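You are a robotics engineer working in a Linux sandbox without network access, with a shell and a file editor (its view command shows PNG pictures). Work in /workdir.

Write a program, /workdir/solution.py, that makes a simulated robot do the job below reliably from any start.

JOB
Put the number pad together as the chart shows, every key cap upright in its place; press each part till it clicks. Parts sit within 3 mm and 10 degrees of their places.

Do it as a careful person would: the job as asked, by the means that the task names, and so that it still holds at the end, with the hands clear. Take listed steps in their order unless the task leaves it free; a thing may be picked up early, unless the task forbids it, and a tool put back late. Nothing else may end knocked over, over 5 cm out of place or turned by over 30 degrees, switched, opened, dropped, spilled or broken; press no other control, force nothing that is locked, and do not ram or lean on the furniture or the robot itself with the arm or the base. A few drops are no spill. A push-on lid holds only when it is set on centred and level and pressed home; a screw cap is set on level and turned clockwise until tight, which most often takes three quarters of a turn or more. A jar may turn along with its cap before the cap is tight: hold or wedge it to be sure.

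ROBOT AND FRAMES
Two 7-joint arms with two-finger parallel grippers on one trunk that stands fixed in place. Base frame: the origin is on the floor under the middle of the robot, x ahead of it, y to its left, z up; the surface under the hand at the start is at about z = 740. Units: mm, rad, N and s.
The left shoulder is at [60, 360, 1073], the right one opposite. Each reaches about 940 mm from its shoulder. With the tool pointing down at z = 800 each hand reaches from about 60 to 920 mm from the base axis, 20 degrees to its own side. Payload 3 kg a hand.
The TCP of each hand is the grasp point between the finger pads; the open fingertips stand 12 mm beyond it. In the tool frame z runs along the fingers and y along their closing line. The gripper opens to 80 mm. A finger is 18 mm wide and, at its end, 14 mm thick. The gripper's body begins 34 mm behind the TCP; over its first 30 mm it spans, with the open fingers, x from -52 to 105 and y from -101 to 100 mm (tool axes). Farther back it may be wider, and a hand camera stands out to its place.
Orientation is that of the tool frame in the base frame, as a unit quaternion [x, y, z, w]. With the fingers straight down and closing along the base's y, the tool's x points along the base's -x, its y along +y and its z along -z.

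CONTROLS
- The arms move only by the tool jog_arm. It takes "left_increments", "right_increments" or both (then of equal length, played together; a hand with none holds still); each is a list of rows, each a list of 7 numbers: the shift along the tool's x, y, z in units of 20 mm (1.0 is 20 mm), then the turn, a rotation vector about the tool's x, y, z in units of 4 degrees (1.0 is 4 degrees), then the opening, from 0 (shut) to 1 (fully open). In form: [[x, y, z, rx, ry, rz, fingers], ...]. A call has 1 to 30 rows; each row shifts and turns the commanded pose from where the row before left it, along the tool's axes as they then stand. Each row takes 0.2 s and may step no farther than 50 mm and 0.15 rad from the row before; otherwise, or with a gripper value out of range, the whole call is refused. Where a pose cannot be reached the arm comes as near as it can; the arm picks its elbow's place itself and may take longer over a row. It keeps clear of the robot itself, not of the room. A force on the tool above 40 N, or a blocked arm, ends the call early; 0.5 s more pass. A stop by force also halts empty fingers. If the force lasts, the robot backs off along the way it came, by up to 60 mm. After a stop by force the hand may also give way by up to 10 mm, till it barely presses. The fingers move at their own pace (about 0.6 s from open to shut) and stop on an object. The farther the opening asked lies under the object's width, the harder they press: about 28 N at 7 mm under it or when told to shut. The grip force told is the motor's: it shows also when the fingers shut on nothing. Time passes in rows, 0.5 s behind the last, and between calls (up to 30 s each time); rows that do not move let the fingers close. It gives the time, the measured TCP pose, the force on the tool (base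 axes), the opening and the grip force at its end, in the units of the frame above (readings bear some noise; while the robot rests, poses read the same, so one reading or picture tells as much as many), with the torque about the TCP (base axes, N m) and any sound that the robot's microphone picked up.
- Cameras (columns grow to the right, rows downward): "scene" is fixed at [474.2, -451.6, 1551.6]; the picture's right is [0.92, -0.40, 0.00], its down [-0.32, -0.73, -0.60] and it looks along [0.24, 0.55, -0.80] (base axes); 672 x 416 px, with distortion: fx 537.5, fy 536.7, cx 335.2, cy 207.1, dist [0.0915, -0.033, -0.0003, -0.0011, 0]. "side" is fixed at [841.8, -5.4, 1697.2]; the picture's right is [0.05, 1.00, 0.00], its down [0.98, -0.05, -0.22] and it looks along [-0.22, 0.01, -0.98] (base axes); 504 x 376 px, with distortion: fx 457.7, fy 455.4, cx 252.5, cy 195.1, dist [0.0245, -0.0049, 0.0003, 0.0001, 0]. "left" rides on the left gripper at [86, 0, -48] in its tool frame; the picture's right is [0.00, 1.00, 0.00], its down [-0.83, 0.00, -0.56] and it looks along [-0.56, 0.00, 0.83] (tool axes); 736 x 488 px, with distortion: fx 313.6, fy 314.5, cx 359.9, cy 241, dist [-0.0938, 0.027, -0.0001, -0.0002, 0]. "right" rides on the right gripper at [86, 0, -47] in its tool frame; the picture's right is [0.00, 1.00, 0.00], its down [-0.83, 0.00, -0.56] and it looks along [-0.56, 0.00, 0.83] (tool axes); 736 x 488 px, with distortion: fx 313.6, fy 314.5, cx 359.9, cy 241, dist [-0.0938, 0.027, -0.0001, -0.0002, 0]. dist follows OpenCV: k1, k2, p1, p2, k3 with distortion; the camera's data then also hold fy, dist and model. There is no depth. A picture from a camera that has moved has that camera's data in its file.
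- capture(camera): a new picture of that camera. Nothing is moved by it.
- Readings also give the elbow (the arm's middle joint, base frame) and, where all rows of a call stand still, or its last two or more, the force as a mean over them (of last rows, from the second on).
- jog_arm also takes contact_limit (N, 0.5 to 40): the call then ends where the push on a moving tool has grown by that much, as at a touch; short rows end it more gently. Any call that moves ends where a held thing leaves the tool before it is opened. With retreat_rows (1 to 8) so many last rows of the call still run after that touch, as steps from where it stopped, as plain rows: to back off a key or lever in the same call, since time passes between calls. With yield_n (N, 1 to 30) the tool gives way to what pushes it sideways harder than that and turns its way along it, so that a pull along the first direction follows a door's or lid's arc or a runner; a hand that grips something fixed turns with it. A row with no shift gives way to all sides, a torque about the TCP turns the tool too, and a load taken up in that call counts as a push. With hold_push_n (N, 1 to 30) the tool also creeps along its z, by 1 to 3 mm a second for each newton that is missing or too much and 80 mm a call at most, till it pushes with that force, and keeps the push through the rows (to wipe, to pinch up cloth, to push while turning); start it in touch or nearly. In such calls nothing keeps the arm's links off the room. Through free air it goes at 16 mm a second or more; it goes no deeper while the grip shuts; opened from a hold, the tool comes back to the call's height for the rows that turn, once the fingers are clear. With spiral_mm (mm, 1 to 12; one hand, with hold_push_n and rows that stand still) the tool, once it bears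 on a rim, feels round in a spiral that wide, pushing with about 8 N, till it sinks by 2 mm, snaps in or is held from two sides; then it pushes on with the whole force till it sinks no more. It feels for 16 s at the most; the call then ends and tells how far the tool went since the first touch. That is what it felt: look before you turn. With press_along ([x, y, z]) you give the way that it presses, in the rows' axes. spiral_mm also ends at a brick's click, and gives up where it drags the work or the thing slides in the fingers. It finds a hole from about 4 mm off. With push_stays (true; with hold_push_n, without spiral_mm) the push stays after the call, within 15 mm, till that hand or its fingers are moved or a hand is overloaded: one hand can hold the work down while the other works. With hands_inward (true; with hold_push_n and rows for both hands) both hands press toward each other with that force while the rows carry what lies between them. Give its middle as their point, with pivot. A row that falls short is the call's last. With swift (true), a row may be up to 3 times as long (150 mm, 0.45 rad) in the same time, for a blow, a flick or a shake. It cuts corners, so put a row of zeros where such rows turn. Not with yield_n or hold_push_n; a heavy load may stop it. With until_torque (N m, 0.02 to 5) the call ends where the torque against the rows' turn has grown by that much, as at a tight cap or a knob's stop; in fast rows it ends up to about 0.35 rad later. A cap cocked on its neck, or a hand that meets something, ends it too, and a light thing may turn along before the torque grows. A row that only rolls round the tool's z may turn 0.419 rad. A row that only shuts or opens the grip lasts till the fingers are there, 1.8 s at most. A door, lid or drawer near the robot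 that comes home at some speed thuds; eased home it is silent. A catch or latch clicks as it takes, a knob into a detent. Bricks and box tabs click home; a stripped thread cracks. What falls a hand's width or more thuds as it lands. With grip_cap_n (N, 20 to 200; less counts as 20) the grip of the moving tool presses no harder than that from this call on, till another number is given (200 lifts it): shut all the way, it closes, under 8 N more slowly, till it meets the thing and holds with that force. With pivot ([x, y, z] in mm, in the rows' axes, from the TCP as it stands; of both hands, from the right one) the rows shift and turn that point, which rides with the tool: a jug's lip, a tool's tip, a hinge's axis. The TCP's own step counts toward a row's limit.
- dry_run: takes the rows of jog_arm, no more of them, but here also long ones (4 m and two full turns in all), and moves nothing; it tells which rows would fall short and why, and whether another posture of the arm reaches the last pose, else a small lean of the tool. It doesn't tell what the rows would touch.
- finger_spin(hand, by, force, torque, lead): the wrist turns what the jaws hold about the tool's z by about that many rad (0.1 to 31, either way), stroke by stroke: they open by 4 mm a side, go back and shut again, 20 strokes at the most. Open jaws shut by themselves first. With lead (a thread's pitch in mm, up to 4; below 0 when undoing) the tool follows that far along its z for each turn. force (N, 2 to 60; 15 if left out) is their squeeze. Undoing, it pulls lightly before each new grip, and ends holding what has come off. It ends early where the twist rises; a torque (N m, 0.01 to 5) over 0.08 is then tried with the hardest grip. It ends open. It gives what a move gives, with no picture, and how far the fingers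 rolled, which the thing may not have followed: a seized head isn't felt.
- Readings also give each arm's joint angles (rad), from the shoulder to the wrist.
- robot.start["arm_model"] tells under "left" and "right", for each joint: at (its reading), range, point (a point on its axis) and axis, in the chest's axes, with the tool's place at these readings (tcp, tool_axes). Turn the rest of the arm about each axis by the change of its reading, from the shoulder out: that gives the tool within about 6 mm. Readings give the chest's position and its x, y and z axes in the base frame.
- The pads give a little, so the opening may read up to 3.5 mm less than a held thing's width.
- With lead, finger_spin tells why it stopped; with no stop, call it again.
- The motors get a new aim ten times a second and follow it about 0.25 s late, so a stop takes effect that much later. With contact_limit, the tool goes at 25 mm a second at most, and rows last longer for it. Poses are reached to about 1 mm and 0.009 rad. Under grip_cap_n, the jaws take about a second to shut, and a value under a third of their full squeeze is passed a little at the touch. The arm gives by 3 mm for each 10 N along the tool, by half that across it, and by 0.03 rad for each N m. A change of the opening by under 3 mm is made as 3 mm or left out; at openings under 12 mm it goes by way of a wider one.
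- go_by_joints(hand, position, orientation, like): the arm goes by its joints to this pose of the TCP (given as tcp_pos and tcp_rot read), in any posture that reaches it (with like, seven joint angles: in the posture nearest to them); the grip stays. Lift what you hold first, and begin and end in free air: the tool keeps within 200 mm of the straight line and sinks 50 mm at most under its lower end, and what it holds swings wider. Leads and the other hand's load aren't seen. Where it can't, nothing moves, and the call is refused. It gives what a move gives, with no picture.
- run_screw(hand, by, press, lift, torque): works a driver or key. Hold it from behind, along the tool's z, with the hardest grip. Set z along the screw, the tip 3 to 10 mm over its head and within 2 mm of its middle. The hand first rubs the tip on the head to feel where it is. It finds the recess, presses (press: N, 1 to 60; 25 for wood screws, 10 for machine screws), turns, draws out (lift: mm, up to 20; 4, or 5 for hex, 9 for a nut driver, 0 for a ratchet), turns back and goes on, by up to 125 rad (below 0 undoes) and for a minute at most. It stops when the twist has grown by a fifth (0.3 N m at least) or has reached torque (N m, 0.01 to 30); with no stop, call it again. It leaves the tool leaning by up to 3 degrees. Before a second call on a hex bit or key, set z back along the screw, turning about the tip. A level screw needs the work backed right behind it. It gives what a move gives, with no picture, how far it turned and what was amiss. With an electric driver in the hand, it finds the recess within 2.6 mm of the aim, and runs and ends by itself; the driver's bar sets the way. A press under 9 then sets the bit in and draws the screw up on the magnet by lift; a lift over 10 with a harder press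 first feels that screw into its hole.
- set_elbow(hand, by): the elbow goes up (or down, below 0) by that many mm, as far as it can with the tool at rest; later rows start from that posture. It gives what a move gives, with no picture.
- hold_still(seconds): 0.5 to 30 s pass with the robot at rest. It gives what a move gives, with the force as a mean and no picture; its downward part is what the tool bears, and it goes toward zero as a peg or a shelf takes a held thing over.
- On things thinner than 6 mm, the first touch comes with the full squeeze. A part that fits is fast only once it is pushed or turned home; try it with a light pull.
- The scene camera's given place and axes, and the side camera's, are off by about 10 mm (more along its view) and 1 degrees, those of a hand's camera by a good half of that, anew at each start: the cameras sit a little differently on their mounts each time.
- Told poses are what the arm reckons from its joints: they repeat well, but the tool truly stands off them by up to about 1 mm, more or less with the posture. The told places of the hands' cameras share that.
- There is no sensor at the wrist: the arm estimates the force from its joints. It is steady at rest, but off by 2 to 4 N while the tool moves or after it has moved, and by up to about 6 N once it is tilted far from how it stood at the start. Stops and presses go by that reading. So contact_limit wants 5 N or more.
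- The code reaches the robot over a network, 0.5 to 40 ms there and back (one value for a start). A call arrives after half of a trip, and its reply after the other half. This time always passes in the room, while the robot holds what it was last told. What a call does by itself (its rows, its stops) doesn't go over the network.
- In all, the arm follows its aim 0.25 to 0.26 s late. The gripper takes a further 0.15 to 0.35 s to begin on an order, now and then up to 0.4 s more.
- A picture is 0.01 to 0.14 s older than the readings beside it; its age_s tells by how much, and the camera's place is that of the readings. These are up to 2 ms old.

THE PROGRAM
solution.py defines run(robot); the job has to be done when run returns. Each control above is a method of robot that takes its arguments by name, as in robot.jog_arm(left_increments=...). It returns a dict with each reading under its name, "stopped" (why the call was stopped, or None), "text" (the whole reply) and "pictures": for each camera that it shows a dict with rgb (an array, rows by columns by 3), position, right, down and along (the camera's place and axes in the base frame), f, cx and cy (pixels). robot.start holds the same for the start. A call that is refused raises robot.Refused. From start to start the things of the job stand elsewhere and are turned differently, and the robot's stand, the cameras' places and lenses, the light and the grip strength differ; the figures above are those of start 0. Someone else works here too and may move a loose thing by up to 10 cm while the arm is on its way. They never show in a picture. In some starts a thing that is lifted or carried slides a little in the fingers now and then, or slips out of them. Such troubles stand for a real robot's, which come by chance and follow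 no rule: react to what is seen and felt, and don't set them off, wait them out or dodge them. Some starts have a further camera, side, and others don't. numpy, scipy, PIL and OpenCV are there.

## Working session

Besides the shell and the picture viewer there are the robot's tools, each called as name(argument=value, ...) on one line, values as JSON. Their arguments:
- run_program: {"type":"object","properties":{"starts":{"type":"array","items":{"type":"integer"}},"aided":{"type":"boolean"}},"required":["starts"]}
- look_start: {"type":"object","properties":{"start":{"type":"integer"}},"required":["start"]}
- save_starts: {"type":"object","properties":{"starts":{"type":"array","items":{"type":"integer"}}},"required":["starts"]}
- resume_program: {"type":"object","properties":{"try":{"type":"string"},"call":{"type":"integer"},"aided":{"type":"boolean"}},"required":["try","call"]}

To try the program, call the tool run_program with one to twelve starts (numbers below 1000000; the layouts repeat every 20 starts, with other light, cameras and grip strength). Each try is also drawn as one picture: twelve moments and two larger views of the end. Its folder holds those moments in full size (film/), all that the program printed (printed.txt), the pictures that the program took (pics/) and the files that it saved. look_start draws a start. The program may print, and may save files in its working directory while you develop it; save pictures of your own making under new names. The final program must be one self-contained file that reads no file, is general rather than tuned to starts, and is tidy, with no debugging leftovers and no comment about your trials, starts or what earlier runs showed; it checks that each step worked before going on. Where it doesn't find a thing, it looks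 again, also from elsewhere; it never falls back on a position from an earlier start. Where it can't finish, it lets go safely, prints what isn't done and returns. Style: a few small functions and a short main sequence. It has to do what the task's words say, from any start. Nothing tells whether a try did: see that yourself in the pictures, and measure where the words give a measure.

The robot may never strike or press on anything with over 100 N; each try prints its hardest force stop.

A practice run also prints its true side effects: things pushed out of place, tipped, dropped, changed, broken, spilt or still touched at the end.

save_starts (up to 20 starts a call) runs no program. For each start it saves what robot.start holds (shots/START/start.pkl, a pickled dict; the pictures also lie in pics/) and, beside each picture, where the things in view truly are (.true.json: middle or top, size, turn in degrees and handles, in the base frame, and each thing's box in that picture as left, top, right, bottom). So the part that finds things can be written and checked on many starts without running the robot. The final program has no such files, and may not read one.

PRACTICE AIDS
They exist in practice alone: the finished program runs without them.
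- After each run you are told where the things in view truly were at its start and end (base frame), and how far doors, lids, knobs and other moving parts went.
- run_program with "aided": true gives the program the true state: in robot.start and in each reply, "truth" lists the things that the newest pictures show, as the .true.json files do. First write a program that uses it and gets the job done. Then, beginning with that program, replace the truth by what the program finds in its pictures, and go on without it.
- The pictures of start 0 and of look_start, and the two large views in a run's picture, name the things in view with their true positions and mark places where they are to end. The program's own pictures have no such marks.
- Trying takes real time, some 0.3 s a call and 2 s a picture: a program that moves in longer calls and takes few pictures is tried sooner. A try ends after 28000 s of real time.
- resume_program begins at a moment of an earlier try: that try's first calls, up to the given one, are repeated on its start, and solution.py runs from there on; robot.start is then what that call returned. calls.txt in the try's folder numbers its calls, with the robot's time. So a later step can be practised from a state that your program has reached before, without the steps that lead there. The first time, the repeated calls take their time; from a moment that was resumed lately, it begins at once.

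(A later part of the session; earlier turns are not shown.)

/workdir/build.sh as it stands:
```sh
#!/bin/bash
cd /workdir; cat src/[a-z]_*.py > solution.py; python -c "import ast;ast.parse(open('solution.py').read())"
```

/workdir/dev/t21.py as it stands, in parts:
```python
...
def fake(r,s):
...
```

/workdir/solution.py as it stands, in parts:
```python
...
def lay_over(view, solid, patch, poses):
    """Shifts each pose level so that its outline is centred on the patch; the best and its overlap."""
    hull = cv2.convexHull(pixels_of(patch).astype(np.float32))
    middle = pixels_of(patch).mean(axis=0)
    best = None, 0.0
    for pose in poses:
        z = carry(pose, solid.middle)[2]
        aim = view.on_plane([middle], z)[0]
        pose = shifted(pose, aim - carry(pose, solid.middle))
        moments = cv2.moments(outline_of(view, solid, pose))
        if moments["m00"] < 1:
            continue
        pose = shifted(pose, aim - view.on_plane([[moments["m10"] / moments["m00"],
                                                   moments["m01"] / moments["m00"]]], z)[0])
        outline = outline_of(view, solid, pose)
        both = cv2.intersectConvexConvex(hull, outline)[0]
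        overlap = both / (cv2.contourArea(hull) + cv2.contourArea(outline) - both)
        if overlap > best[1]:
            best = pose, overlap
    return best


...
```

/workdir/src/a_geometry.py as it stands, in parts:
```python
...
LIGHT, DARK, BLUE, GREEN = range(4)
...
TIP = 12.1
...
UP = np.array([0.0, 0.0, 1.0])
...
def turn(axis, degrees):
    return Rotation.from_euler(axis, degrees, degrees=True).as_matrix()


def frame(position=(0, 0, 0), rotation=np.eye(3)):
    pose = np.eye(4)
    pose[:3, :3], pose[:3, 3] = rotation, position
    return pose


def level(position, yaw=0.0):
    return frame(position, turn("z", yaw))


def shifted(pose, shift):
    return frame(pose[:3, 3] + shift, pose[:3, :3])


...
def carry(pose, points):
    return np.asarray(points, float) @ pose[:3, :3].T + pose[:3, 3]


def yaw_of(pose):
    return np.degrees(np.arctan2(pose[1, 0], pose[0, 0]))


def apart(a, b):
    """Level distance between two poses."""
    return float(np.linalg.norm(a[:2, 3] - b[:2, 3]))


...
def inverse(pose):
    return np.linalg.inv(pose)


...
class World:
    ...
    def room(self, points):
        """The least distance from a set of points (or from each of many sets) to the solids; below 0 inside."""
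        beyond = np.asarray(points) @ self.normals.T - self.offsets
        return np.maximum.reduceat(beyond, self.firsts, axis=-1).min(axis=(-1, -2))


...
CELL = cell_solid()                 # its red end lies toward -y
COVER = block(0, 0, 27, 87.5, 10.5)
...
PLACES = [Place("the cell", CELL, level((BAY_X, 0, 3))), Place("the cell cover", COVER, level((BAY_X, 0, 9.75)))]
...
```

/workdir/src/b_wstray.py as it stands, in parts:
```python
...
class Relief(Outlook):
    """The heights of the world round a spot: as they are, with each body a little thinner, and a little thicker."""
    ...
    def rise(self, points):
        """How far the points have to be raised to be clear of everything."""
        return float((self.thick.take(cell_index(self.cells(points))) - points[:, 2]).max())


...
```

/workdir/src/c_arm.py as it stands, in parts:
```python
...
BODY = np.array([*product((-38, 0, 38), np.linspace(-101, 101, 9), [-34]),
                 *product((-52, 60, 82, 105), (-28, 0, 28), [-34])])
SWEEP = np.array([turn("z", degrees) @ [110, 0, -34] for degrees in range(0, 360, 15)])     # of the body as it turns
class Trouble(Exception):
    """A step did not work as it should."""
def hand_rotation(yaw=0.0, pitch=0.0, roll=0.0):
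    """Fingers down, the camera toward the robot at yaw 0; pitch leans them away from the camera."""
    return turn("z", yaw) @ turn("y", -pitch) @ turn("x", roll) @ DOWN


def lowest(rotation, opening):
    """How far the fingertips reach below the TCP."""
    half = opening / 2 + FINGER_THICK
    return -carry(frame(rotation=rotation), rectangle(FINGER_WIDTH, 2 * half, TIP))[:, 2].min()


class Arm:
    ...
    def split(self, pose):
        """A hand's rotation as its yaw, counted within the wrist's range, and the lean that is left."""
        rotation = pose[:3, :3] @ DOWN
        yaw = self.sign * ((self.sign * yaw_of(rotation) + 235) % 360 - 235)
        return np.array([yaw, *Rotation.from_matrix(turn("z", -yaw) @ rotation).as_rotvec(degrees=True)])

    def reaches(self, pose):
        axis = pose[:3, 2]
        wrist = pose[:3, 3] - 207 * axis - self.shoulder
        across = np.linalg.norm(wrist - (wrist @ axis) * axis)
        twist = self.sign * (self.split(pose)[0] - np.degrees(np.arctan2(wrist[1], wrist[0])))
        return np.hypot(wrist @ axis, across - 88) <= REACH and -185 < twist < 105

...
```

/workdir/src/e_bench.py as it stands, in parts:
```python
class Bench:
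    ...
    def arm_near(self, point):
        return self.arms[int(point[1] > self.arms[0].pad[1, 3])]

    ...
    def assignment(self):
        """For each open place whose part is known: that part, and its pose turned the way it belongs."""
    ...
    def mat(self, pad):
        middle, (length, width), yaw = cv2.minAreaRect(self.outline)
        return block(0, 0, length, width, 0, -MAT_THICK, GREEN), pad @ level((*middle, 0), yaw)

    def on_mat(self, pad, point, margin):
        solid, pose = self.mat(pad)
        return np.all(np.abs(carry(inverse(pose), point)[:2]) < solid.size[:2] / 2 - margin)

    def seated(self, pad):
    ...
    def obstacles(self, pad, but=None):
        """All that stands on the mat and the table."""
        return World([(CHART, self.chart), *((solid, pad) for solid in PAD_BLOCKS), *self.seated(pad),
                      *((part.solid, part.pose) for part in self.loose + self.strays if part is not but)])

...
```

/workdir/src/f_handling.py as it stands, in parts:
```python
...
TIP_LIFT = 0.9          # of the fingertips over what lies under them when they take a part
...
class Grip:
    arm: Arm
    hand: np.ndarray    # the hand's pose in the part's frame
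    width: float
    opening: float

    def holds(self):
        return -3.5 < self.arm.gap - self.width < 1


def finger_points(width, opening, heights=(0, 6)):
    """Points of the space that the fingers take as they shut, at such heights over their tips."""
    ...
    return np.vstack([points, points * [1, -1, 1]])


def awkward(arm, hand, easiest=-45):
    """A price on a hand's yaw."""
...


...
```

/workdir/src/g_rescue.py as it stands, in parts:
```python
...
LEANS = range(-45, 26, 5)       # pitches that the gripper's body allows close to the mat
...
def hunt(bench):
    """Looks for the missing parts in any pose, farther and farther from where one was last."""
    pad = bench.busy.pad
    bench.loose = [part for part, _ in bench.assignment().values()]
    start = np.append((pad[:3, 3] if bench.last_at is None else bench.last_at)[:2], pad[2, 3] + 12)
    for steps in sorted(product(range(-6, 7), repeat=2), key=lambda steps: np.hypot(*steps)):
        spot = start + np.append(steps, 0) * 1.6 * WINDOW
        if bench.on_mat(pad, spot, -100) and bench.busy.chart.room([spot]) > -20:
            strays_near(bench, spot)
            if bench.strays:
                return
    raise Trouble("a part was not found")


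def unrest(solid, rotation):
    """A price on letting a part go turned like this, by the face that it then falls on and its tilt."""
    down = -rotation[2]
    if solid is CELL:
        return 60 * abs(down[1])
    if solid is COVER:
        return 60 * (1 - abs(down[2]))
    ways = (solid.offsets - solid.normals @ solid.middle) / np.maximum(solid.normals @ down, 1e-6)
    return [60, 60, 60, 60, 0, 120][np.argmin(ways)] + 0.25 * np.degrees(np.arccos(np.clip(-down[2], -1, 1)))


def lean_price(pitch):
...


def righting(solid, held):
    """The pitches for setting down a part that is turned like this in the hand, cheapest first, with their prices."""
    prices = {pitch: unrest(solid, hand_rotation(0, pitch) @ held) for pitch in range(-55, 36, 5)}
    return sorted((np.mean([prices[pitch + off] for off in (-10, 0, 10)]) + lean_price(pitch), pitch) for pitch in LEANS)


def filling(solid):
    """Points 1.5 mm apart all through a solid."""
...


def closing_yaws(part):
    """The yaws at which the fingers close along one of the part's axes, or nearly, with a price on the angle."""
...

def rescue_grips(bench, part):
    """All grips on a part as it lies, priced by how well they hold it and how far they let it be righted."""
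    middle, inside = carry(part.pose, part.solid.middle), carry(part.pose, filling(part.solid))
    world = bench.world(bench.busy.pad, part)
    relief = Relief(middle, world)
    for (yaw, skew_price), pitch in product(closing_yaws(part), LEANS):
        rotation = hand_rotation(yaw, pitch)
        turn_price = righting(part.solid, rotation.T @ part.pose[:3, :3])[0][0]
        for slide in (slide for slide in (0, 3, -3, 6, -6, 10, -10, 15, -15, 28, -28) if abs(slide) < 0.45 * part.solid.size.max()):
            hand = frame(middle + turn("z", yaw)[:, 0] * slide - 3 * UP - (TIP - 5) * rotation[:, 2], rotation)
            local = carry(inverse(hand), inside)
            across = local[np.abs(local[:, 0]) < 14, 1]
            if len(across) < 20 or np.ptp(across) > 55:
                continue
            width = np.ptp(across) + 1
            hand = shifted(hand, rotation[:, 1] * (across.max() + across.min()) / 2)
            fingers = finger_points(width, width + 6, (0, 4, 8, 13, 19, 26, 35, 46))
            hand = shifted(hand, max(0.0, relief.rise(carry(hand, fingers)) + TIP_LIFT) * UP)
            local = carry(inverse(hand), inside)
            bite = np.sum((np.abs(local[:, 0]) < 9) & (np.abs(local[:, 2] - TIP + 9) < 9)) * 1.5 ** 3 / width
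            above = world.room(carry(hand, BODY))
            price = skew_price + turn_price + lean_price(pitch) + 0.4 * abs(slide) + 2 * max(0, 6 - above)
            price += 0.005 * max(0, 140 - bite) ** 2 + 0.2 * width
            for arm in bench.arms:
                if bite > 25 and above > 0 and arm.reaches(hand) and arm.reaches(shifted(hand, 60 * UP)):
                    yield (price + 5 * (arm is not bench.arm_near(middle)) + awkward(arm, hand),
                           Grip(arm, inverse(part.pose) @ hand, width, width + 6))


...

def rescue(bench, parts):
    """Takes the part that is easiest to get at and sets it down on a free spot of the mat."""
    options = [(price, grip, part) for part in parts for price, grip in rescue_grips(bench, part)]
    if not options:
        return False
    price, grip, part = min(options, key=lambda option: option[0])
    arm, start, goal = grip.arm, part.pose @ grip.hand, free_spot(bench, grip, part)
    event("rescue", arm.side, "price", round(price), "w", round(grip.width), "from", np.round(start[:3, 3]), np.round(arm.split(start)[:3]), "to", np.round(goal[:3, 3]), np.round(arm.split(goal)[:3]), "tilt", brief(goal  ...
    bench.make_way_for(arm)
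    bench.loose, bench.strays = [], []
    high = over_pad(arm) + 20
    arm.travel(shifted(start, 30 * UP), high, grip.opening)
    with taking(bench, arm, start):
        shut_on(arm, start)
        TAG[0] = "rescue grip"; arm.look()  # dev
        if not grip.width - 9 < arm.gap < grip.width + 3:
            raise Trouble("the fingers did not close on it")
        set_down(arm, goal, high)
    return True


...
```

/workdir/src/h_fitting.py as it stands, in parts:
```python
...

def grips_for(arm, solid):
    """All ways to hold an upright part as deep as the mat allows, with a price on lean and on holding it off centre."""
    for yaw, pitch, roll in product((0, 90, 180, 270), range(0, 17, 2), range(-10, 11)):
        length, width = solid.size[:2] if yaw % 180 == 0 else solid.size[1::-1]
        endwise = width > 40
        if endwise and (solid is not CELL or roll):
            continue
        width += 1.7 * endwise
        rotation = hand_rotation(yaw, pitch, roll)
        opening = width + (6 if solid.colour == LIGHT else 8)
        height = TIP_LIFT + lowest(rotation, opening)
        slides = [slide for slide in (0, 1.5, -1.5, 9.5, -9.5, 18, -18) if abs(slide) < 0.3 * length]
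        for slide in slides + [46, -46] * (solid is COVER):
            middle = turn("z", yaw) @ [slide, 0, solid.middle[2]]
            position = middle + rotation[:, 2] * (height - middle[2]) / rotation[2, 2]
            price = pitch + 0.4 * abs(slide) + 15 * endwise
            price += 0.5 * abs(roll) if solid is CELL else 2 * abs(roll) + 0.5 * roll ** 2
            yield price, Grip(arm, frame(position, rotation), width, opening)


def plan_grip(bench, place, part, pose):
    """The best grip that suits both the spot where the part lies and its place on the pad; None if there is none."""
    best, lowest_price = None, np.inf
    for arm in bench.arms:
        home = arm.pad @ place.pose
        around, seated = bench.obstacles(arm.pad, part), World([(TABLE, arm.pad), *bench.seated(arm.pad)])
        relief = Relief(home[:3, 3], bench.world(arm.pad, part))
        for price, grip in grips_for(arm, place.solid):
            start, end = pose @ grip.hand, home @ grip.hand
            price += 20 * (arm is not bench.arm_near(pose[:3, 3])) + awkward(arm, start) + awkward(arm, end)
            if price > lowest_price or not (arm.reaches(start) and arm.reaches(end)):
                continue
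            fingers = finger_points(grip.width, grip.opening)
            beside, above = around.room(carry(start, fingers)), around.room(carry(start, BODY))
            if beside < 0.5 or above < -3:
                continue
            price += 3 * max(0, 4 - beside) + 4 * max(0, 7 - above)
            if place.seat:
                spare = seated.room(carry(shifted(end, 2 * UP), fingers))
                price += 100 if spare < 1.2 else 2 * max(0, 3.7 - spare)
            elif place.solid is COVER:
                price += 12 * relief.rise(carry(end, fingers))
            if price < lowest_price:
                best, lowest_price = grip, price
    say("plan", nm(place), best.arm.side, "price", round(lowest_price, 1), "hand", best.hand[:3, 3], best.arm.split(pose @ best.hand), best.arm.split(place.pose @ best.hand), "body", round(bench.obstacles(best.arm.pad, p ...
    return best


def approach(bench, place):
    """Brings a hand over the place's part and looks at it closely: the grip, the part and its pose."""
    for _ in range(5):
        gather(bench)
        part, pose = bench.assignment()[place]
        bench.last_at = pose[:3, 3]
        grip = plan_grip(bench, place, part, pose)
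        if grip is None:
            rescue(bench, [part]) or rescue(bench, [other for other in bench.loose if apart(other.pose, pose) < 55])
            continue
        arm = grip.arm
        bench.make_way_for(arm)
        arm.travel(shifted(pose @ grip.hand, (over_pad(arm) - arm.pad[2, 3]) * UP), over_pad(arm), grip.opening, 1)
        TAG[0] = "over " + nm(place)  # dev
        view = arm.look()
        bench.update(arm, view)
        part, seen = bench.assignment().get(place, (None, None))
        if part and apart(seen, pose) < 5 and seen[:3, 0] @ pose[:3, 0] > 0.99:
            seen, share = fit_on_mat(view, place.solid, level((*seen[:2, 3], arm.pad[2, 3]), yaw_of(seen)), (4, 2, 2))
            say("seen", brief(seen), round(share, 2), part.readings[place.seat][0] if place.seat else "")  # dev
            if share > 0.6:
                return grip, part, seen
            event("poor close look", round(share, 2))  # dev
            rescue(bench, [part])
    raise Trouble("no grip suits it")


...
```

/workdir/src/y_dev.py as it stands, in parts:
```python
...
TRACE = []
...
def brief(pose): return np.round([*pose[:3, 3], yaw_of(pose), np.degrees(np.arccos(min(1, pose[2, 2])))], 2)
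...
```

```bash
            bench.prints, bench.chart = find_chart(arm) or (None, None)
        if bench.prints is not None:
            for each in bench.arms:
                each.chart = World([(CHART, bench.chart)])
            bench.survey(arm)
    if bench.prints is None:
        raise Trouble("the chart was not found")
    say("chart", bench.chart[:3, 2:].T, "mat", cv2.minAreaRect(bench.outline))  # dev


def inspect(bench):
    """The places, of those that show, whose part is seen from no side to sit as it should."""
    arm, doubtful = bench.busy, PLACES[1:]
    TAG[0] = "final"  # dev
    for x, yaw in ((-15, 0), (40, 0), (10, -90)):
        if doubtful:
            view = look_at(arm, carry(arm.pad, [x, 0, 31]), 150, arm.sign * yaw)
            doubtful = [place for place in doubtful if not lies_in_place(view, place, arm.pad @ place.pose, bench.prints)]
    return doubtful


def run(robot):
    bench = Bench(robot)
    dev_setup(robot)  # dev
    try:
        get_ready(bench, robot)
        for place in PLACES:
            CUR[0] = nm(place)  # dev
            fit(bench, place)
            say("OK", nm(place), bench.busy.reading["time_s"])  # dev
        undone = inspect(bench)
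    except (Trouble, robot.Refused) as trouble:
        print(f"Stopped: {trouble}.")
        undone = [place for place in PLACES if place not in bench.filled]
    except BaseException:  # dev
        dump()  # dev
        raise  # dev
    for arm in sorted(bench.arms, key=lambda arm: arm is not bench.busy):
        with suppress(Trouble, robot.Refused):
            arm.park()
    print("Not done: " + "; ".join(place.name for place in undone) if undone else "The number pad is together.")
    print("end", max(arm.reading["time_s"] for arm in bench.arms)); dump()  # dev
E
cat >> src/y_dev.py <<'E'
def dev_setup(robot): pass
E
./build.sh; cd dev; sed -i 's/rel=Outlook(spot+1e5\*UP,spot,w)/rel=Relief(spot,w)/' t19.py; cat > t21.py <<'E'
from lib import *
class R: pass
def fake(r,s):
    L=rl(r,s); rob=R(); rob.start={f'{a}_{k}':v for a in('left','right') for k,v in (('tcp_pos',[500,0,980]),('tcp_rot',[0,1,0,0]),('finger_gap',80))}
    b=Bench(rob)
    for e in L:
        if e['tag']=='chart' and b.prints is None: b.prints,b.chart=read_chart(view_of(e)) or (None,None)
    n=0
    for e in L:
        if e['tag']=='survey' and n<8:
            n+=1; arm=b.arms[e['side']=='left']; arm.pad=e['pad']; arm.chart=World([(CHART,b.chart)]); v=view_of(e); b.extend_mat(arm,v); b.update(arm,v)
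    return b,L
if __name__=='__main__':
  for s in (3,6,7):
    b,L=fake(17,s); print(s,len(b.loose),[nm(p) for p in b.missing()],cv2.minAreaRect(b.outline))
    t=time.time()
    for place in PLACES[:2 if s!=3 else 19]:
        part,pose=b.assignment()[place]; TRACE.clear(); plan_grip(b,place,part,pose); print(TRACE); b.loose.remove(part); b.filled.append(place)
    print(time.time()-t)
  b,L=fake(17,6)
  for solid,pose in ((CAPS[1,1],frame((746,-190,759),turn('z',30)@turn('x',98.5))),(CAPS[1,1],frame((668,-72,760),turn('z',40)@turn('x',180))),(CELL,level((898,135,740),5)),(CELL,level((820,135,750),5)),(CAPS[1,1],frame((712,-1,772),turn('z',83)@turn('x',40)))):
    part=Sighting(solid,pose,1); b.strays=[part]; t=time.time()
    o=list(rescue_grips(b,part))
    if not o: print('none'); continue
    pr,g=min(o,key=lambda o:o[0]); t1=time.time(); goal=free_spot(b,g,part); st=pose@g.hand
    print(len(o),round(pr),g.arm.side,round(g.width),st[:3,3],g.arm.split(st),'->',goal[:3,3],g.arm.split(goal),brief(goal@inverse(g.hand)),round(t1-t,1),round(time.time()-t1,1))
E
python t21.py
```

```text
3 19 [] ((23.118362426757812, 0.244964599609375), (616.2741088867188, 267.8948974609375), 89.84782409667969)
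['plan cell left price 28.0 hand [-1.3   0.   14.38] [  0.03  -0.   -10.    -0.  ] [  0.   0. -10.   0.] body 19.6']
['plan cell cover right price 134.6 hand [ -1.45 -46.41  17.05] [93.87 -7.   -2.   -0.12] [90.   -7.   -2.   -0.12] body -1.6']
['plan - left price 7.8 hand [-2.1  0.  13.6] [ 5.11 -0.   -4.   -0.  ] [ 0.  0. -4.  0.] body 30.2']
['plan Num left price 2.9 hand [ 0.  0. 13.] [-1.96  0.    0.   -0.  ] [0. 0. 0. 0.] body 27.5']
['plan * left price 6.4 hand [ 0.    1.79 13.31] [-67.85   0.    -2.     0.  ] [-90.  -0.  -2.  -0.] body 37.3']
['plan / right price 13.3 hand [-0.   -0.93 13.87] [111.93  -0.    -6.    -0.  ] [90.  0. -6.  0.] body 29.1']
['plan 9 left price 4.7 hand [-1.5  0.  13. ] [-10.93   0.     0.     0.  ] [0. 0. 0. 0.] body 22.8']
['plan 7 left price 5.1 hand [-1.5  0.  13. ] [0.72 0.   0.   0.  ] [0. 0. 0. 0.] body 14.8']
['plan 4 left price 5.4 hand [-1.5  0.  13. ] [ 8.72  0.    0.   -0.  ] [0. 0. 0. 0.] body 37.0']
['plan 0 left price 2.4 hand [ 0.  0. 13.] [-19.19   0.     0.    -0.  ] [0. 0. 0. 0.] body 14.8']
['plan . right price 4.6 hand [-0.  -1.5 13. ] [74.84  0.    0.   -0.  ] [90.  0.  0.  0.] body 37.0']
['plan 1 right price 6.7 hand [ 1.5  0.  13. ] [15.55  0.    0.   -0.  ] [-0.  0.  0.  0.] body 37.0']
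['plan 3 right price 4.5 hand [ 1.5  0.  13. ] [16.57  0.    0.    0.  ] [-0.  0.  0.  0.] body 22.8']
['plan Ent right price 5.3 hand [-0.  -1.5 13. ] [96.18  0.    0.    0.  ] [90.  0.  0.  0.] body 22.8']
['plan 5 left price 8.2 hand [ 0.  0. 13.] [-111.55    0.      0.      0.  ] [-90.   0.   0.  -0.] body 37.0']
['plan + left price 12.0 hand [-9.5  0.  13. ] [21.32  0.    0.   -0.  ] [0. 0. 0. 0.] body 14.8']
['plan 8 right price 103.2 hand [ 0.  0. 13.] [95.95  0.    0.    0.  ] [-0.  0.  0.  0.] body 16.7']
['plan 6 right price 102.7 hand [ 0.  0. 13.] [80.01  0.    0.   -0.  ] [-0.  0.  0.  0.] body 37.0']
['plan 2 right price 102.4 hand [ 0.  0. 13.] [72.06  0.    0.    0.  ] [90.  0.  0.  0.] body 35.4']
21.43352484703064
6 19 [] ((22.448501586914062, -0.236663818359375), (615.5489501953125, 267.5909423828125), 89.99278259277344)
['plan cell left price 8.0 hand [-1.79  0.   17.16] [-90.1  10.   -0.   -0. ] [-90.  10.  -0.  -0.] body 18.3']
['plan cell cover right price 162.9 hand [ -1.98 -46.    17.78] [93.84 -9.    0.   -0.  ] [90. -9.  0.  0.] body -2.8']
2.2652554512023926
7 19 [] ((22.951171875, 0.423736572265625), (616.052734375, 267.8859558105469), 89.79476165771484)
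['plan cell left price 8.0 hand [-1.79  0.   17.16] [-89.81  10.    -0.    -0.  ] [-90.  10.  -0.  -0.] body 23.1']
['plan cell cover right price 169.8 hand [-2.72 41.74 20.09] [ 93.97  -9.93 -15.96  -1.4 ] [ 90.    -9.93 -15.96  -1.4 ] body 2.4']
2.3848538398742676
573 42 right 18 [ 747.4  -190.26  765.12] [105.  -0. -15.  -0.] -> [ 820.44 -236.99  765.27] [150.  -0.  35.  -0.] [ 823.52 -240.25  760.87   69.77   50.45] 0.9 1.0
250 142 right 16 [666.07 -69.7  768.26] [-50.   0. -25.   0.] -> [ 816.26 -238.    766.31] [165.  -0.  45.   0.] [ 822.77 -239.74  760.67 -105.    110.  ] 0.8 0.9
3 51 left 49 [893.87 135.49 759.62] [-175.   -0.   35.    0.] -> [804.41 266.51 770.17] [-105.    0.    0.    0.] [803.18 258.64 751.76  75.    35.  ] 1.1 0.9
129 13 left 49 [822.3  136.05 763.94] [ 5. -0. -5. -0.] -> [802.63 259.86 764.18] [-105.    0.    0.    0.] [ 802.74  263.55  750.5  -105.      5.  ] 1.2 1.0
734 15 right 16 [716.41  -1.54 786.43] [-7.  0. 10. -0.] -> [788.84 -99.36 767.49] [ 45.   0. -15.  -0.] [790.3  -97.9  752.53 135.    15.  ] 0.8 1.3
```

```bash
cd /workdir; python - <<'E'
p='src/c_arm.py'; s=open(p).read()
s=s.replace("*product((-52, 60, 82, 105), (-28, 0, 28), [-34])])","*product((-52, 60, 82, 105), (-28, 0, 28), [-34]), *product([-55], (-45, 0, 45), (-64, -100))])")
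open(p,'w').write(s)

p='src/e_bench.py'; s=open(p).read()
s=s.replace('''    def on_mat(self, pad, point, margin):
        solid, pose = self.mat(pad)
        return np.all(np.abs(carry(inverse(pose), point)[:2]) < solid.size[:2] / 2 - margin)
''','''    def inland(self, pad, points):
        """How far the points are, at the least, from the mat's edge; below 0 off the mat."""
        solid, pose = self.mat(pad)
        return np.min(solid.size[:2] / 2 - np.abs(carry(inverse(pose), points)[..., :2]))
''')
open(p,'w').write(s)

p='src/g_rescue.py'; s=open(p).read()
s=s.replace("bench.on_mat(pad, spot, -100)","bench.inland(pad, spot) > -100")
s=s.replace("range(-55, 36, 5)}","range(-65, 46, 5)}").replace("for off in (-10, 0, 10)","for off in range(-20, 21, 10)")
a=s.index("def rescue_grips("); b=s.index("def rescue(bench")
s=s[:a]+'''def lowered_onto(inside, relief, hand):
    """Centres the fingers on a part's points and raises them clear of the rest: the hand, the width, the area held."""
    local = carry(inverse(hand), inside)
    across = local[np.abs(local[:, 0]) < 14, 1]
    if len(across) < 20 or np.ptp(across) > 55:
        return hand, 0, 0
    width = np.ptp(across) + 1
    hand = shifted(hand, hand[:3, 1] * (across.max() + across.min()) / 2)
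    fingers = finger_points(width, width + 6, (0, 4, 8, 13, 19, 26, 35, 46))
    hand = shifted(hand, max(0.0, relief.rise(carry(hand, fingers)) + TIP_LIFT) * UP)
    local = carry(inverse(hand), inside)
    return hand, width, np.sum((np.abs(local[:, 0]) < 9) & (np.abs(local[:, 2] - TIP + 9) < 9)) * 1.5 ** 3 / width


def rescue_grips(bench, part):
    """All grips on a part as it lies, priced by how well they hold it and how far they let it be righted."""
    solid, world = part.solid, bench.world(bench.busy.pad, part)
    middle, inside = carry(part.pose, solid.middle), carry(part.pose, filling(solid))
    relief = Relief(middle, world)
    slides = [slide for slide in (0, 3, -3, 6, -6, 10, -10, 15, -15, 28, -28) if abs(slide) < 0.45 * solid.size.max()]
    rolls = [0] if solid.colour == LIGHT else [0, 4, -4, 7, -7, 10, -10]
    for (yaw, skew_price), pitch, roll in product(closing_yaws(part), LEANS, rolls):
        rotation = hand_rotation(yaw, pitch, roll)
        turn_price = righting(solid, rotation.T @ part.pose[:3, :3])[0][0]
        for slide in slides:
            aim = middle + turn("z", yaw)[:, 0] * slide - 3 * UP
            hand, width, bite = lowered_onto(inside, relief, frame(aim - (TIP - 5) * rotation[:, 2], rotation))
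            above = world.room(carry(hand, BODY)) if bite > 25 else -np.inf
            price = skew_price + turn_price + lean_price(pitch) + abs(roll) + 0.4 * abs(slide) + 0.2 * width
            price += 0.005 * max(0, 140 - bite) ** 2 + 6 * max(0, 5 - above)
            for arm in bench.arms:
                if above > -3 and arm.reaches(hand) and arm.reaches(shifted(hand, 60 * UP)):
                    yield (price + 5 * (arm is not bench.arm_near(middle)) + awkward(arm, hand),
                           Grip(arm, inverse(part.pose) @ hand, width, width + 6))


def free_spot(bench, grip, part):
    """The hand's pose for setting a held part down with room all round it, as nearly upright as can be."""
    arm, held, solid = grip.arm, inverse(grip.hand), part.solid
    others, world = bench.obstacles(arm.pad, part), bench.world(arm.pad, part)
    spots = [carry(arm.pad, [x, y * arm.sign, 0]) for x, y in product(range(-95, 100, 10), range(90, 280, 10))]
    spots.sort(key=lambda spot: -min(others.room([spot + UP]), bench.inland(arm.pad, spot) + 10))
    fingers = finger_points(grip.width, grip.opening, (0, 8, 19, 35))
    shape = np.vstack([solid.corners, filling(solid)[::53]])
    options = []
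    for (price, pitch), yaw in product(righting(solid, held[:3, :3])[:4], range(-165, 61, 15)):
        hand = frame(rotation=hand_rotation(arm.sign * yaw, pitch))
        corners = carry(hand @ held, solid.corners)
        hand = shifted(hand, -np.append(corners[:, :2].mean(axis=0),
                                        min(corners[:, 2].min(), -lowest(hand[:3, :3], grip.width))))
        for spot in spots[:80:2]:
            goal = shifted(hand, spot)
            points = carry(goal @ held, shape)
            spare, inland, above = others.room(points), bench.inland(arm.pad, points), world.room(carry(goal, BODY))
            if min(spare, inland, above + 3, others.room(carry(goal, fingers))) > 3 and arm.reaches(shifted(goal, -9 * UP)):
                options.append((price + 2 * max(0, 26 - spare) + max(0, 22 - inland) + 2 * max(0, 6 - above)
                                + awkward(arm, goal, -45 + 1.6 * min(pitch, 0)) + apart(goal, part.pose) / 60, goal))
    if not options:
        raise Trouble("there is no free spot on the mat")
    return min(options, key=lambda option: option[0])[1]


'''+s[b:]
open(p,'w').write(s)

p='src/h_fitting.py'; s=open(p).read()
a=s.index("def grips_for("); b=s.index("def plan_grip(")
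s=s[:a]+'''def grips_for(arm, solid):
    """All ways to hold an upright part, with a price on lean and on holding it off centre.

    The cover is held by its very end and not deep, for only there can the fingers follow it down past the switches."""
    slides, lift = ((46, -46), 3.3) if solid is COVER else ((0, 1.5, -1.5, 9.5, -9.5), TIP_LIFT)
    rolls = range(-10, 11) if solid is CELL else range(-2, 3)
    for yaw, pitch, roll, slide in product((0, 90, 180, 270), range(0, 17, 2), rolls, slides):
        length, width = solid.size[:2] if yaw % 180 == 0 else solid.size[1::-1]
        endwise = width > 40
        if (endwise and (solid is COVER or roll)) or (abs(slide) > 0.3 * length and solid is not COVER):
            continue
        width += 1.7 * endwise
        rotation = hand_rotation(yaw, pitch, roll)
        opening = width + (6 if solid.colour == LIGHT else 8)
        middle = turn("z", yaw) @ [slide, 0, solid.middle[2]]
        position = middle + rotation[:, 2] * (lift + lowest(rotation, opening) - middle[2]) / rotation[2, 2]
        price = pitch + 0.4 * abs(slide) + 15 * endwise + (0.5 if solid is CELL else 4) * abs(roll)
        yield price, Grip(arm, frame(position, rotation), width, opening)


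'''+s[b:]
s=s.replace("            if beside < 0.5 or above < -3:","            if beside < 0.5 or above < 1:")
s=s.replace("price += 12 * relief.rise(carry(end, fingers))","price += 12 * max(0.0, relief.rise(carry(end, fingers)))")
open(p,'w').write(s)
E
./build.sh; cd dev; python - <<'E'
from t21 import *
for s in (3,4,6,7):
    b,L=fake(17,s); b.filled=[PLACES[0]]; b.loose=[p for p in b.loose if p.solid is not CELL]
    part,pose=b.assignment()[PLACES[1]]; print(s,plan_grip(b,PLACES[1],part,pose)); t=time.time()
    o=list(rescue_grips(b,part)); pr,g=min(o,key=lambda o:o[0]); t1=time.time(); goal=free_spot(b,g,part); st=part.pose@g.hand
    print(len(o),round(pr),g.arm.side,round(g.width),st[:3,3],g.arm.split(st),round(b.world(g.arm.pad,part).room(carry(st,BODY)),1),'->',goal[:3,3],g.arm.split(goal),brief(goal@inverse(g.hand)),round(t1-t,1),round(time.time()-t1,1))
    q=goal@inverse(g.hand); part.pose=level((*q[:2,3],750),yaw_of(q)); part,pose=b.assignment()[PLACES[1]]; TRACE.clear(); plan_grip(b,PLACES[1],part,pose); print(TRACE)
E
```

```text
3 None
287 39 right 26 [ 848.56 -135.28  768.54] [ 93.87 -10.    -0.     0.  ] 4.8 -> [ 825.05 -112.21  778.03] [135.  -0.  10.  -0.] [ 825.54 -116.12  760.41   43.25   14.11] 6.7 2.3
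[]
4 None
448 37 right 26 [ 847.88 -135.4   768.24] [ 93.87 -10.    -0.     0.  ] 16.7 -> [814.28 -96.94 774.17] [15.  0. -5. -0.] [815.16 -94.2  756.35 -74.12  11.17] 6.8 2.2
['plan cell cover right price 30.9 hand [ -0.2  -47.22  16.82] [15.88 -1.   -6.   -0.05] [90.   -1.   -6.   -0.05] body 20.5']
6 None
221 53 right 26 [ 847.82 -132.37  768.24] [-86.16  10.     0.     0.  ] 3.1 -> [810.86 -94.56 773.91] [15.  0. -5. -0.] [815.89 -95.73 756.35 104.12  11.17] 6.3 2.1
['plan cell cover right price 30.9 hand [ -0.   -48.03  16.78] [ 14.12   0.   -10.     0.  ] [ 90.   0. -10.   0.] body 19.3']
7 None
194 55 right 26 [ 847.76 -129.37  768.74] [ 93.97 -10.     0.    -0.  ] 2.7 -> [820.38 -95.2  775.2 ] [15.  0. -5. -0.] [815.49 -94.   756.85 -74.12  11.17] 6.2 2.1
['plan cell cover right price 30.9 hand [ -0.   -48.03  16.78] [ 15.88  -0.   -10.    -0.  ] [ 90.   0. -10.   0.] body 18.8']
```

```bash
cd /workdir; python - <<'E'
p='src/f_handling.py'; s=open(p).read()
s=s.replace("    opening: float\n\n","    opening: float\n    roll: float\n\n")
open(p,'w').write(s)
p='src/g_rescue.py'; s=open(p).read()
s=s.replace("return 60 * (1 - abs(down[2]))","return 60 * np.hypot(*down[:2])")
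s=s.replace("def righting(solid, held):","def righting(solid, held, roll):").replace("hand_rotation(0, pitch) @ held) for","hand_rotation(0, pitch, roll) @ held) for")
s=s.replace("rotation.T @ part.pose[:3, :3])[0][0]","rotation.T @ part.pose[:3, :3], roll)[0][0]").replace("width, width + 6))\n\n\ndef free_spot","width, width + 6, roll))\n\n\ndef free_spot")
s=s.replace("righting(solid, held[:3, :3])[:4]","righting(solid, held[:3, :3], grip.roll)[:3]").replace("hand_rotation(arm.sign * yaw, pitch))\n        corners","hand_rotation(arm.sign * yaw, pitch, grip.roll))\n        corners")
s=s.replace("def free_spot(bench, grip, part):\n    \"\"\"The hand's pose for setting a held part down with room all round it, as nearly upright as can be.\"\"\"",
"def free_spots(bench, grip, part):\n    \"\"\"The hand's poses for setting a held part down with room all round it, as nearly upright as can be; best first.\"\"\"")
s=s.replace("    return min(options, key=lambda option: option[0])[1]\n","    return [goal for _, goal in sorted(options, key=lambda option: option[0])]\n")
s=s.replace('''def rescue(bench, parts):
    """Takes the part that is easiest to get at and sets it down on a free spot of the mat."""''','''def rescue(bench, parts, suits=lambda pose: True):
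    """Takes the part that is easiest to get at and sets it down on a free spot, if possible in a pose that suits."""''')
s=s.replace('''    arm, start, goal = grip.arm, part.pose @ grip.hand, free_spot(bench, grip, part)
''','''    arm, start, goals = grip.arm, part.pose @ grip.hand, free_spots(bench, grip, part)
    goal = next((goal for goal in goals[:30] if suits(goal @ inverse(grip.hand))), goals[0])
''')
open(p,'w').write(s)
p='src/h_fitting.py'; s=open(p).read()
s=s.replace("slides, lift = ((46, -46), 3.3) if solid is COVER else ((0, 1.5, -1.5, 9.5, -9.5), TIP_LIFT)","slides, lifts = ((46, -46), (0, 1, 2, 3)) if solid is COVER else ((0, 1.5, -1.5, 9.5, -9.5), [0])")
s=s.replace("for yaw, pitch, roll, slide in product((0, 90, 180, 270), range(0, 17, 2), rolls, slides):","for yaw, pitch, roll, slide, lift in product((0, 90, 180, 270), range(0, 17, 2), rolls, slides, lifts):")
s=s.replace("(lift + lowest(","(TIP_LIFT + lift + lowest(").replace("price = pitch + 0.4 * abs(slide) + 15 * endwise","price = pitch + 0.4 * abs(slide) + 6 * lift + 15 * endwise").replace("width, opening)\n\n\ndef plan_grip","width, opening, roll)\n\n\ndef plan_grip")
s=s.replace("max(0.0, relief.rise(carry(end, fingers)))","max(0.0, relief.rise(carry(end, fingers)) - 1.2)")
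s=s.replace('''            rescue(bench, [part]) or rescue(bench, [other for other in bench.loose if apart(other.pose, pose) < 55])
''','''            make_room(bench, place, part, pose)
''').replace('''            rescue(bench, [part])
''','''            make_room(bench, place, part, pose)
''')
s=s.replace('''def approach(bench, place):''','''def make_room(bench, place, part, pose):
    """Moves the part to where a grip suits it, or else one of its neighbours out of the way."""
    def suits(moved):
        moved = moved @ inverse(part.pose) @ pose
        return moved[0, 0] > 0.2 and plan_grip(bench, place, part, level((*moved[:2, 3], pose[2, 3]), yaw_of(moved)))

    if not (rescue(bench, [part], suits) or rescue(bench, [other for other in bench.loose if apart(other.pose, pose) < 55])):
        raise Trouble("the fingers cannot get at it")


def approach(bench, place):''')
open(p,'w').write(s)
E
./build.sh; cd dev; python - <<'E'
from t21 import *
for s in (3,4,6,7):
    b,L=fake(17,s); b.filled=[PLACES[0]]; b.loose=[p for p in b.loose if p.solid is not CELL]
    part,pose=b.assignment()[PLACES[1]]; t=time.time(); TRACE.clear()
    try: make_room(b,PLACES[1],part,pose)
    except AttributeError: print(TRACE[0],round(time.time()-t))
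E
```

```text
 #-1 rescue right price 48 w 26 from [ 849. -135.  769.] [ 94. -10.  -0.] to [ 826. -264.  772.] [ 15. -10.   5.] tilt 5.0
plan cell cover right price 36.9 hand [ -0.   -47.79  15.38] [ 15.   0. -10.   0.] [ 90.   0. -10.   0.] body 32.3 13
 #-1 rescue right price 47 w 26 from [ 848. -135.  768.] [ 94. -10.  -0.] to [814. -95. 772.] [ 15. -10.  -5.] tilt 5.0
plan cell cover right price 36.9 hand [ -0.   -47.79  15.38] [ 15.   0. -10.   0.] [ 90.   0. -10.   0.] body 18.1 9
 #-1 rescue right price 62 w 26 from [ 848. -132.  768.] [-86.  10.   0.] to [812. -95. 768.] [-15.  10.  -0.] tilt 0.0
plan cell cover left price 63.7 hand [ 0.   48.8  15.01] [-15.  -0. -16.  -0.] [-90.  -0. -16.  -0.] body 5.3 9
 #-1 rescue right price 65 w 26 from [ 848. -129.  769.] [ 94. -10.   0.] to [ 810. -103.  769.] [150. -10.  -0.] tilt 0.0
plan cell cover left price 89.8 hand [ 0.   49.37 17.01] [-30.  -0. -16.  -0.] [-90.  -0. -16.  -0.] body 1.6 12
```

```bash
cd /workdir; python - <<'E'
p='src/g_rescue.py'; s=open(p).read()
s=s.replace("range(-165, 61, 15)","range(-195, 106, 15)").replace("goals[:30]","goals[:40]")
open(p,'w').write(s)
p='src/h_fitting.py'; s=open(p).read()
s=s.replace("def plan_grip(bench, place, part, pose):","def plan_grip(bench, place, part, pose, lowest_price=np.inf):").replace("    best, lowest_price = None, np.inf\n","    best = None\n")
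s=s.replace("yaw_of(moved)))","yaw_of(moved)), 48)")
open(p,'w').write(s)
E
./build.sh; cd dev; python - <<'E'
from t21 import *
for s in (3,6,7):
    b,L=fake(17,s); b.filled=[PLACES[0]]; b.loose=[p for p in b.loose if p.solid is not CELL]
    part,pose=b.assignment()[PLACES[1]]; t=time.time(); TRACE.clear()
    try: make_room(b,PLACES[1],part,pose)
    except AttributeError: print(TRACE[0],round(time.time()-t))
E
cd ..; cp solution.py bak/sol_020.py; cat >> solution.py <<'E'
PLACES_ALL = PLACES
def dev_setup(robot):
    global fit
    real = fit
    def fit(bench, place):
        if len(bench.filled) >= 3: raise Trouble("enough")
        real(bench, place)
E
```

```text
 #-1 rescue right price 48 w 26 from [ 849. -135.  769.] [ 94. -10.  -0.] to [ 826. -264.  772.] [ 15. -10.   5.] tilt 5.0
plan cell cover right price 36.9 hand [ -0.   -47.79  15.38] [ 15.   0. -10.   0.] [ 90.   0. -10.   0.] body 32.3 16
 #-1 rescue right price 62 w 26 from [ 848. -132.  768.] [-86.  10.   0.] to [812. -96. 768.] [-0. 10.  0.] tilt 0.0
EVENT  rescue right price 62 w 26 from [ 848. -132.  768.] [-86.  10.   0.] to [812. -96. 768.] [-0. 10.  0.] tilt 0.0 13
 #-1 rescue right price 65 w 26 from [ 848. -129.  769.] [ 94. -10.   0.] to [ 820. -103.  773.] [ 15. -10.  -5.] tilt 5.0
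plan cell cover right price 38.2 hand [ -0.   -48.8   15.01] [ 15.   0. -16.   0.] [ 90.   0. -16.   0.] body 8.8 15
```

run_program(starts=[3,7])

```text
start 3: the program ran to its end; ended at 306 s after 219 calls; force stops 0; side effects: none; picture: runs/020_start3/film.png
truly, at the start (base frame, mm): penlight cell middle [849.0, 135.0, 757.0], turned -90.0 degrees; cell cover middle [849.0, -135.0, 755.0], turned -86.0 degrees; key cap middle [672.0, 168.0, 755.0], turned -92.0 degrees; key cap middle [789.0, -157.0, 755.0], turned -68.0 degrees; key cap middle [674.0, 222.0, 755.0], turned -68.0 degrees; key cap middle [787.0, 226.0, 755.0], turned -85.0 degrees; key cap middle [728.0, 113.0, 755.0], turned -89.0 degrees; key cap middle [733.0, -100.0, 755.0], turned 6.0 degrees; key cap middle [673.0, 110.0, 755.0], turned -101.0 degrees; key cap middle [729.0, 227.0, 755.0], turned -82.0 degrees; key cap middle [730.0, 169.0, 755.0], turned -112.0 degrees; key cap middle [729.0, -216.0, 755.0], turned -10.0 degrees; key cap middle [673.0, -216.0, 755.0], turned -75.0 degrees; key cap middle [790.0, -215.0, 755.0], turned -108.0 degrees; key cap middle [731.0, -157.0, 755.0], turned -74.0 degrees; wide key cap middle [790.0, 111.0, 755.0], turned -109.0 degrees
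truly, at the end (base frame, mm): penlight cell middle [796.0, 4.0, 760.0], turned -90.0 degrees; cell cover middle [796.0, 4.0, 765.0], turned -90.0 degrees; key cap middle [672.0, 168.0, 755.0], turned -92.0 degrees; key cap middle [789.0, -157.0, 755.0], turned -68.0 degrees; key cap middle [674.0, 222.0, 755.0], turned -68.0 degrees; key cap middle [768.0, -24.0, 776.0], turned -90.0 degrees; key cap middle [728.0, 113.0, 755.0], turned -89.0 degrees; key cap middle [733.0, -100.0, 755.0], turned 6.0 degrees; key cap middle [673.0, 110.0, 755.0], turned -101.0 degrees; key cap middle [729.0, 227.0, 755.0], turned -82.0 degrees; key cap middle [730.0, 169.0, 755.0], turned -112.0 degrees; key cap middle [729.0, -216.0, 755.0], turned -10.0 degrees; key cap middle [673.0, -216.0, 755.0], turned -75.0 degrees; key cap middle [790.0, -215.0, 755.0], turned -108.0 degrees; key cap middle [731.0, -157.0, 755.0], turned -74.0 degrees; wide key cap middle [790.0, 111.0, 755.0], turned -109.0 degrees
cell #24 poor close look 0.54
cell #24 rescue left price 12 w 49 from [847. 135. 764.] [  1.   0. -10.] to [785. 275. 765.] [-75.   0.   0.] tilt 10.0
Stopped: enough.
Not done: the cap in row 1, column 1; the cap in row 1, column 3; the cap in row 1, column 2; the cap in row 2, column 3; the cap in row 2, column 1; the cap in row 3, column 1; the cap in row 5, column 1; the cap in row 5, column 3; the cap in row 4, column 1; the cap in row 4, column 3; the cap in row 4, column 4; the cap in row 3, column 2; the cap in row 2, column 4; the cap in row 2, column 2; the cap in row 3, column 3; the cap in row 4, column 2
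end 306.5

start 7: the program ran to its end; ended at 670 s after 468 calls; force stops 0; side effects: none; picture: runs/020_start7/film.png
truly, at the start (base frame, mm): penlight cell middle [849.0, 135.0, 757.0], turned -90.0 degrees; cell cover middle [849.0, -135.0, 755.0], turned -86.0 degrees; key cap middle [672.0, 168.0, 755.0], turned -92.0 degrees; key cap middle [789.0, -157.0, 755.0], turned -68.0 degrees; key cap middle [674.0, 222.0, 755.0], turned -68.0 degrees; key cap middle [787.0, 226.0, 755.0], turned -85.0 degrees; key cap middle [728.0, 113.0, 755.0], turned -89.0 degrees; key cap middle [733.0, -100.0, 755.0], turned 6.0 degrees; key cap middle [673.0, 110.0, 755.0], turned -101.0 degrees; key cap middle [729.0, 227.0, 755.0], turned -82.0 degrees; key cap middle [730.0, 169.0, 755.0], turned -112.0 degrees; key cap middle [729.0, -216.0, 755.0], turned -10.0 degrees; key cap middle [673.0, -216.0, 755.0], turned -75.0 degrees; key cap middle [790.0, -215.0, 755.0], turned -108.0 degrees; key cap middle [731.0, -157.0, 755.0], turned -74.0 degrees; wide key cap middle [790.0, 111.0, 755.0], turned -109.0 degrees
truly, at the end (base frame, mm): penlight cell middle [796.0, 5.0, 760.0], turned -89.0 degrees; cell cover middle [796.0, 5.0, 765.0], turned 90.0 degrees; key cap middle [672.0, 168.0, 755.0], turned -92.0 degrees; key cap middle [789.0, -157.0, 755.0], turned -68.0 degrees; key cap middle [674.0, 222.0, 755.0], turned -68.0 degrees; key cap middle [768.0, -23.0, 776.0], turned -90.0 degrees; key cap middle [728.0, 113.0, 755.0], turned -89.0 degrees; key cap middle [734.0, -100.0, 755.0], turned 6.0 degrees; key cap middle [673.0, 110.0, 755.0], turned -101.0 degrees; key cap middle [729.0, 227.0, 755.0], turned -82.0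 degrees; key cap middle [730.0, 169.0, 755.0], turned -112.0 degrees; key cap middle [729.0, -216.0, 755.0], turned -10.0 degrees; key cap middle [673.0, -216.0, 755.0], turned -75.0 degrees; key cap middle [790.0, -215.0, 755.0], turned -108.0 degrees; key cap middle [731.0, -157.0, 755.0], turned -74.0 degrees; wide key cap middle [790.0, 111.0, 755.0], turned -109.0 degrees
cell cover #27 rescue right price 60 w 26 from [ 848. -130.  768.] [ 94. -10.   0.] to [809. -96. 768.] [180. -10.  -0.] tilt 0.0
cell cover #39 put back
cell cover #39 TROUBLE it slid in the fingers
cell cover #51 TROUBLE it slipped out of the fingers
cell cover #67 locate at [780. -72.] 4 [824.3  -63.31 760.81 113.07 178.69] 0.95
cell cover #67 rescue right price 36 w 25 from [836. -58. 766.] [203.  -0.  20.] to [ 711. -265.  769.] [-0.  0. 15.] tilt 175.02
cell cover #77 poor close look 0.52
cell cover #77 rescue right price 19 w 25 from [ 725. -264.  764.] [-1.  0.  0.] to [814. -95. 768.] [195.  -0.   5.] tilt 5.0
cell cover #89 put back
cell cover #89 TROUBLE it slid in the fingers
Stopped: enough.
Not done: the cap in row 1, column 1; the cap in row 1, column 3; the cap in row 1, column 2; the cap in row 2, column 3; the cap in row 2, column 1; the cap in row 3, column 1; the cap in row 5, column 1; the cap in row 5, column 3; the cap in row 4, column 1; the cap in row 4, column 3; the cap in row 4, column 4; the cap in row 3, column 2; the cap in row 2, column 4; the cap in row 2, column 2; the cap in row 3, column 3; the cap in row 4, column 2
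end 670.3
```

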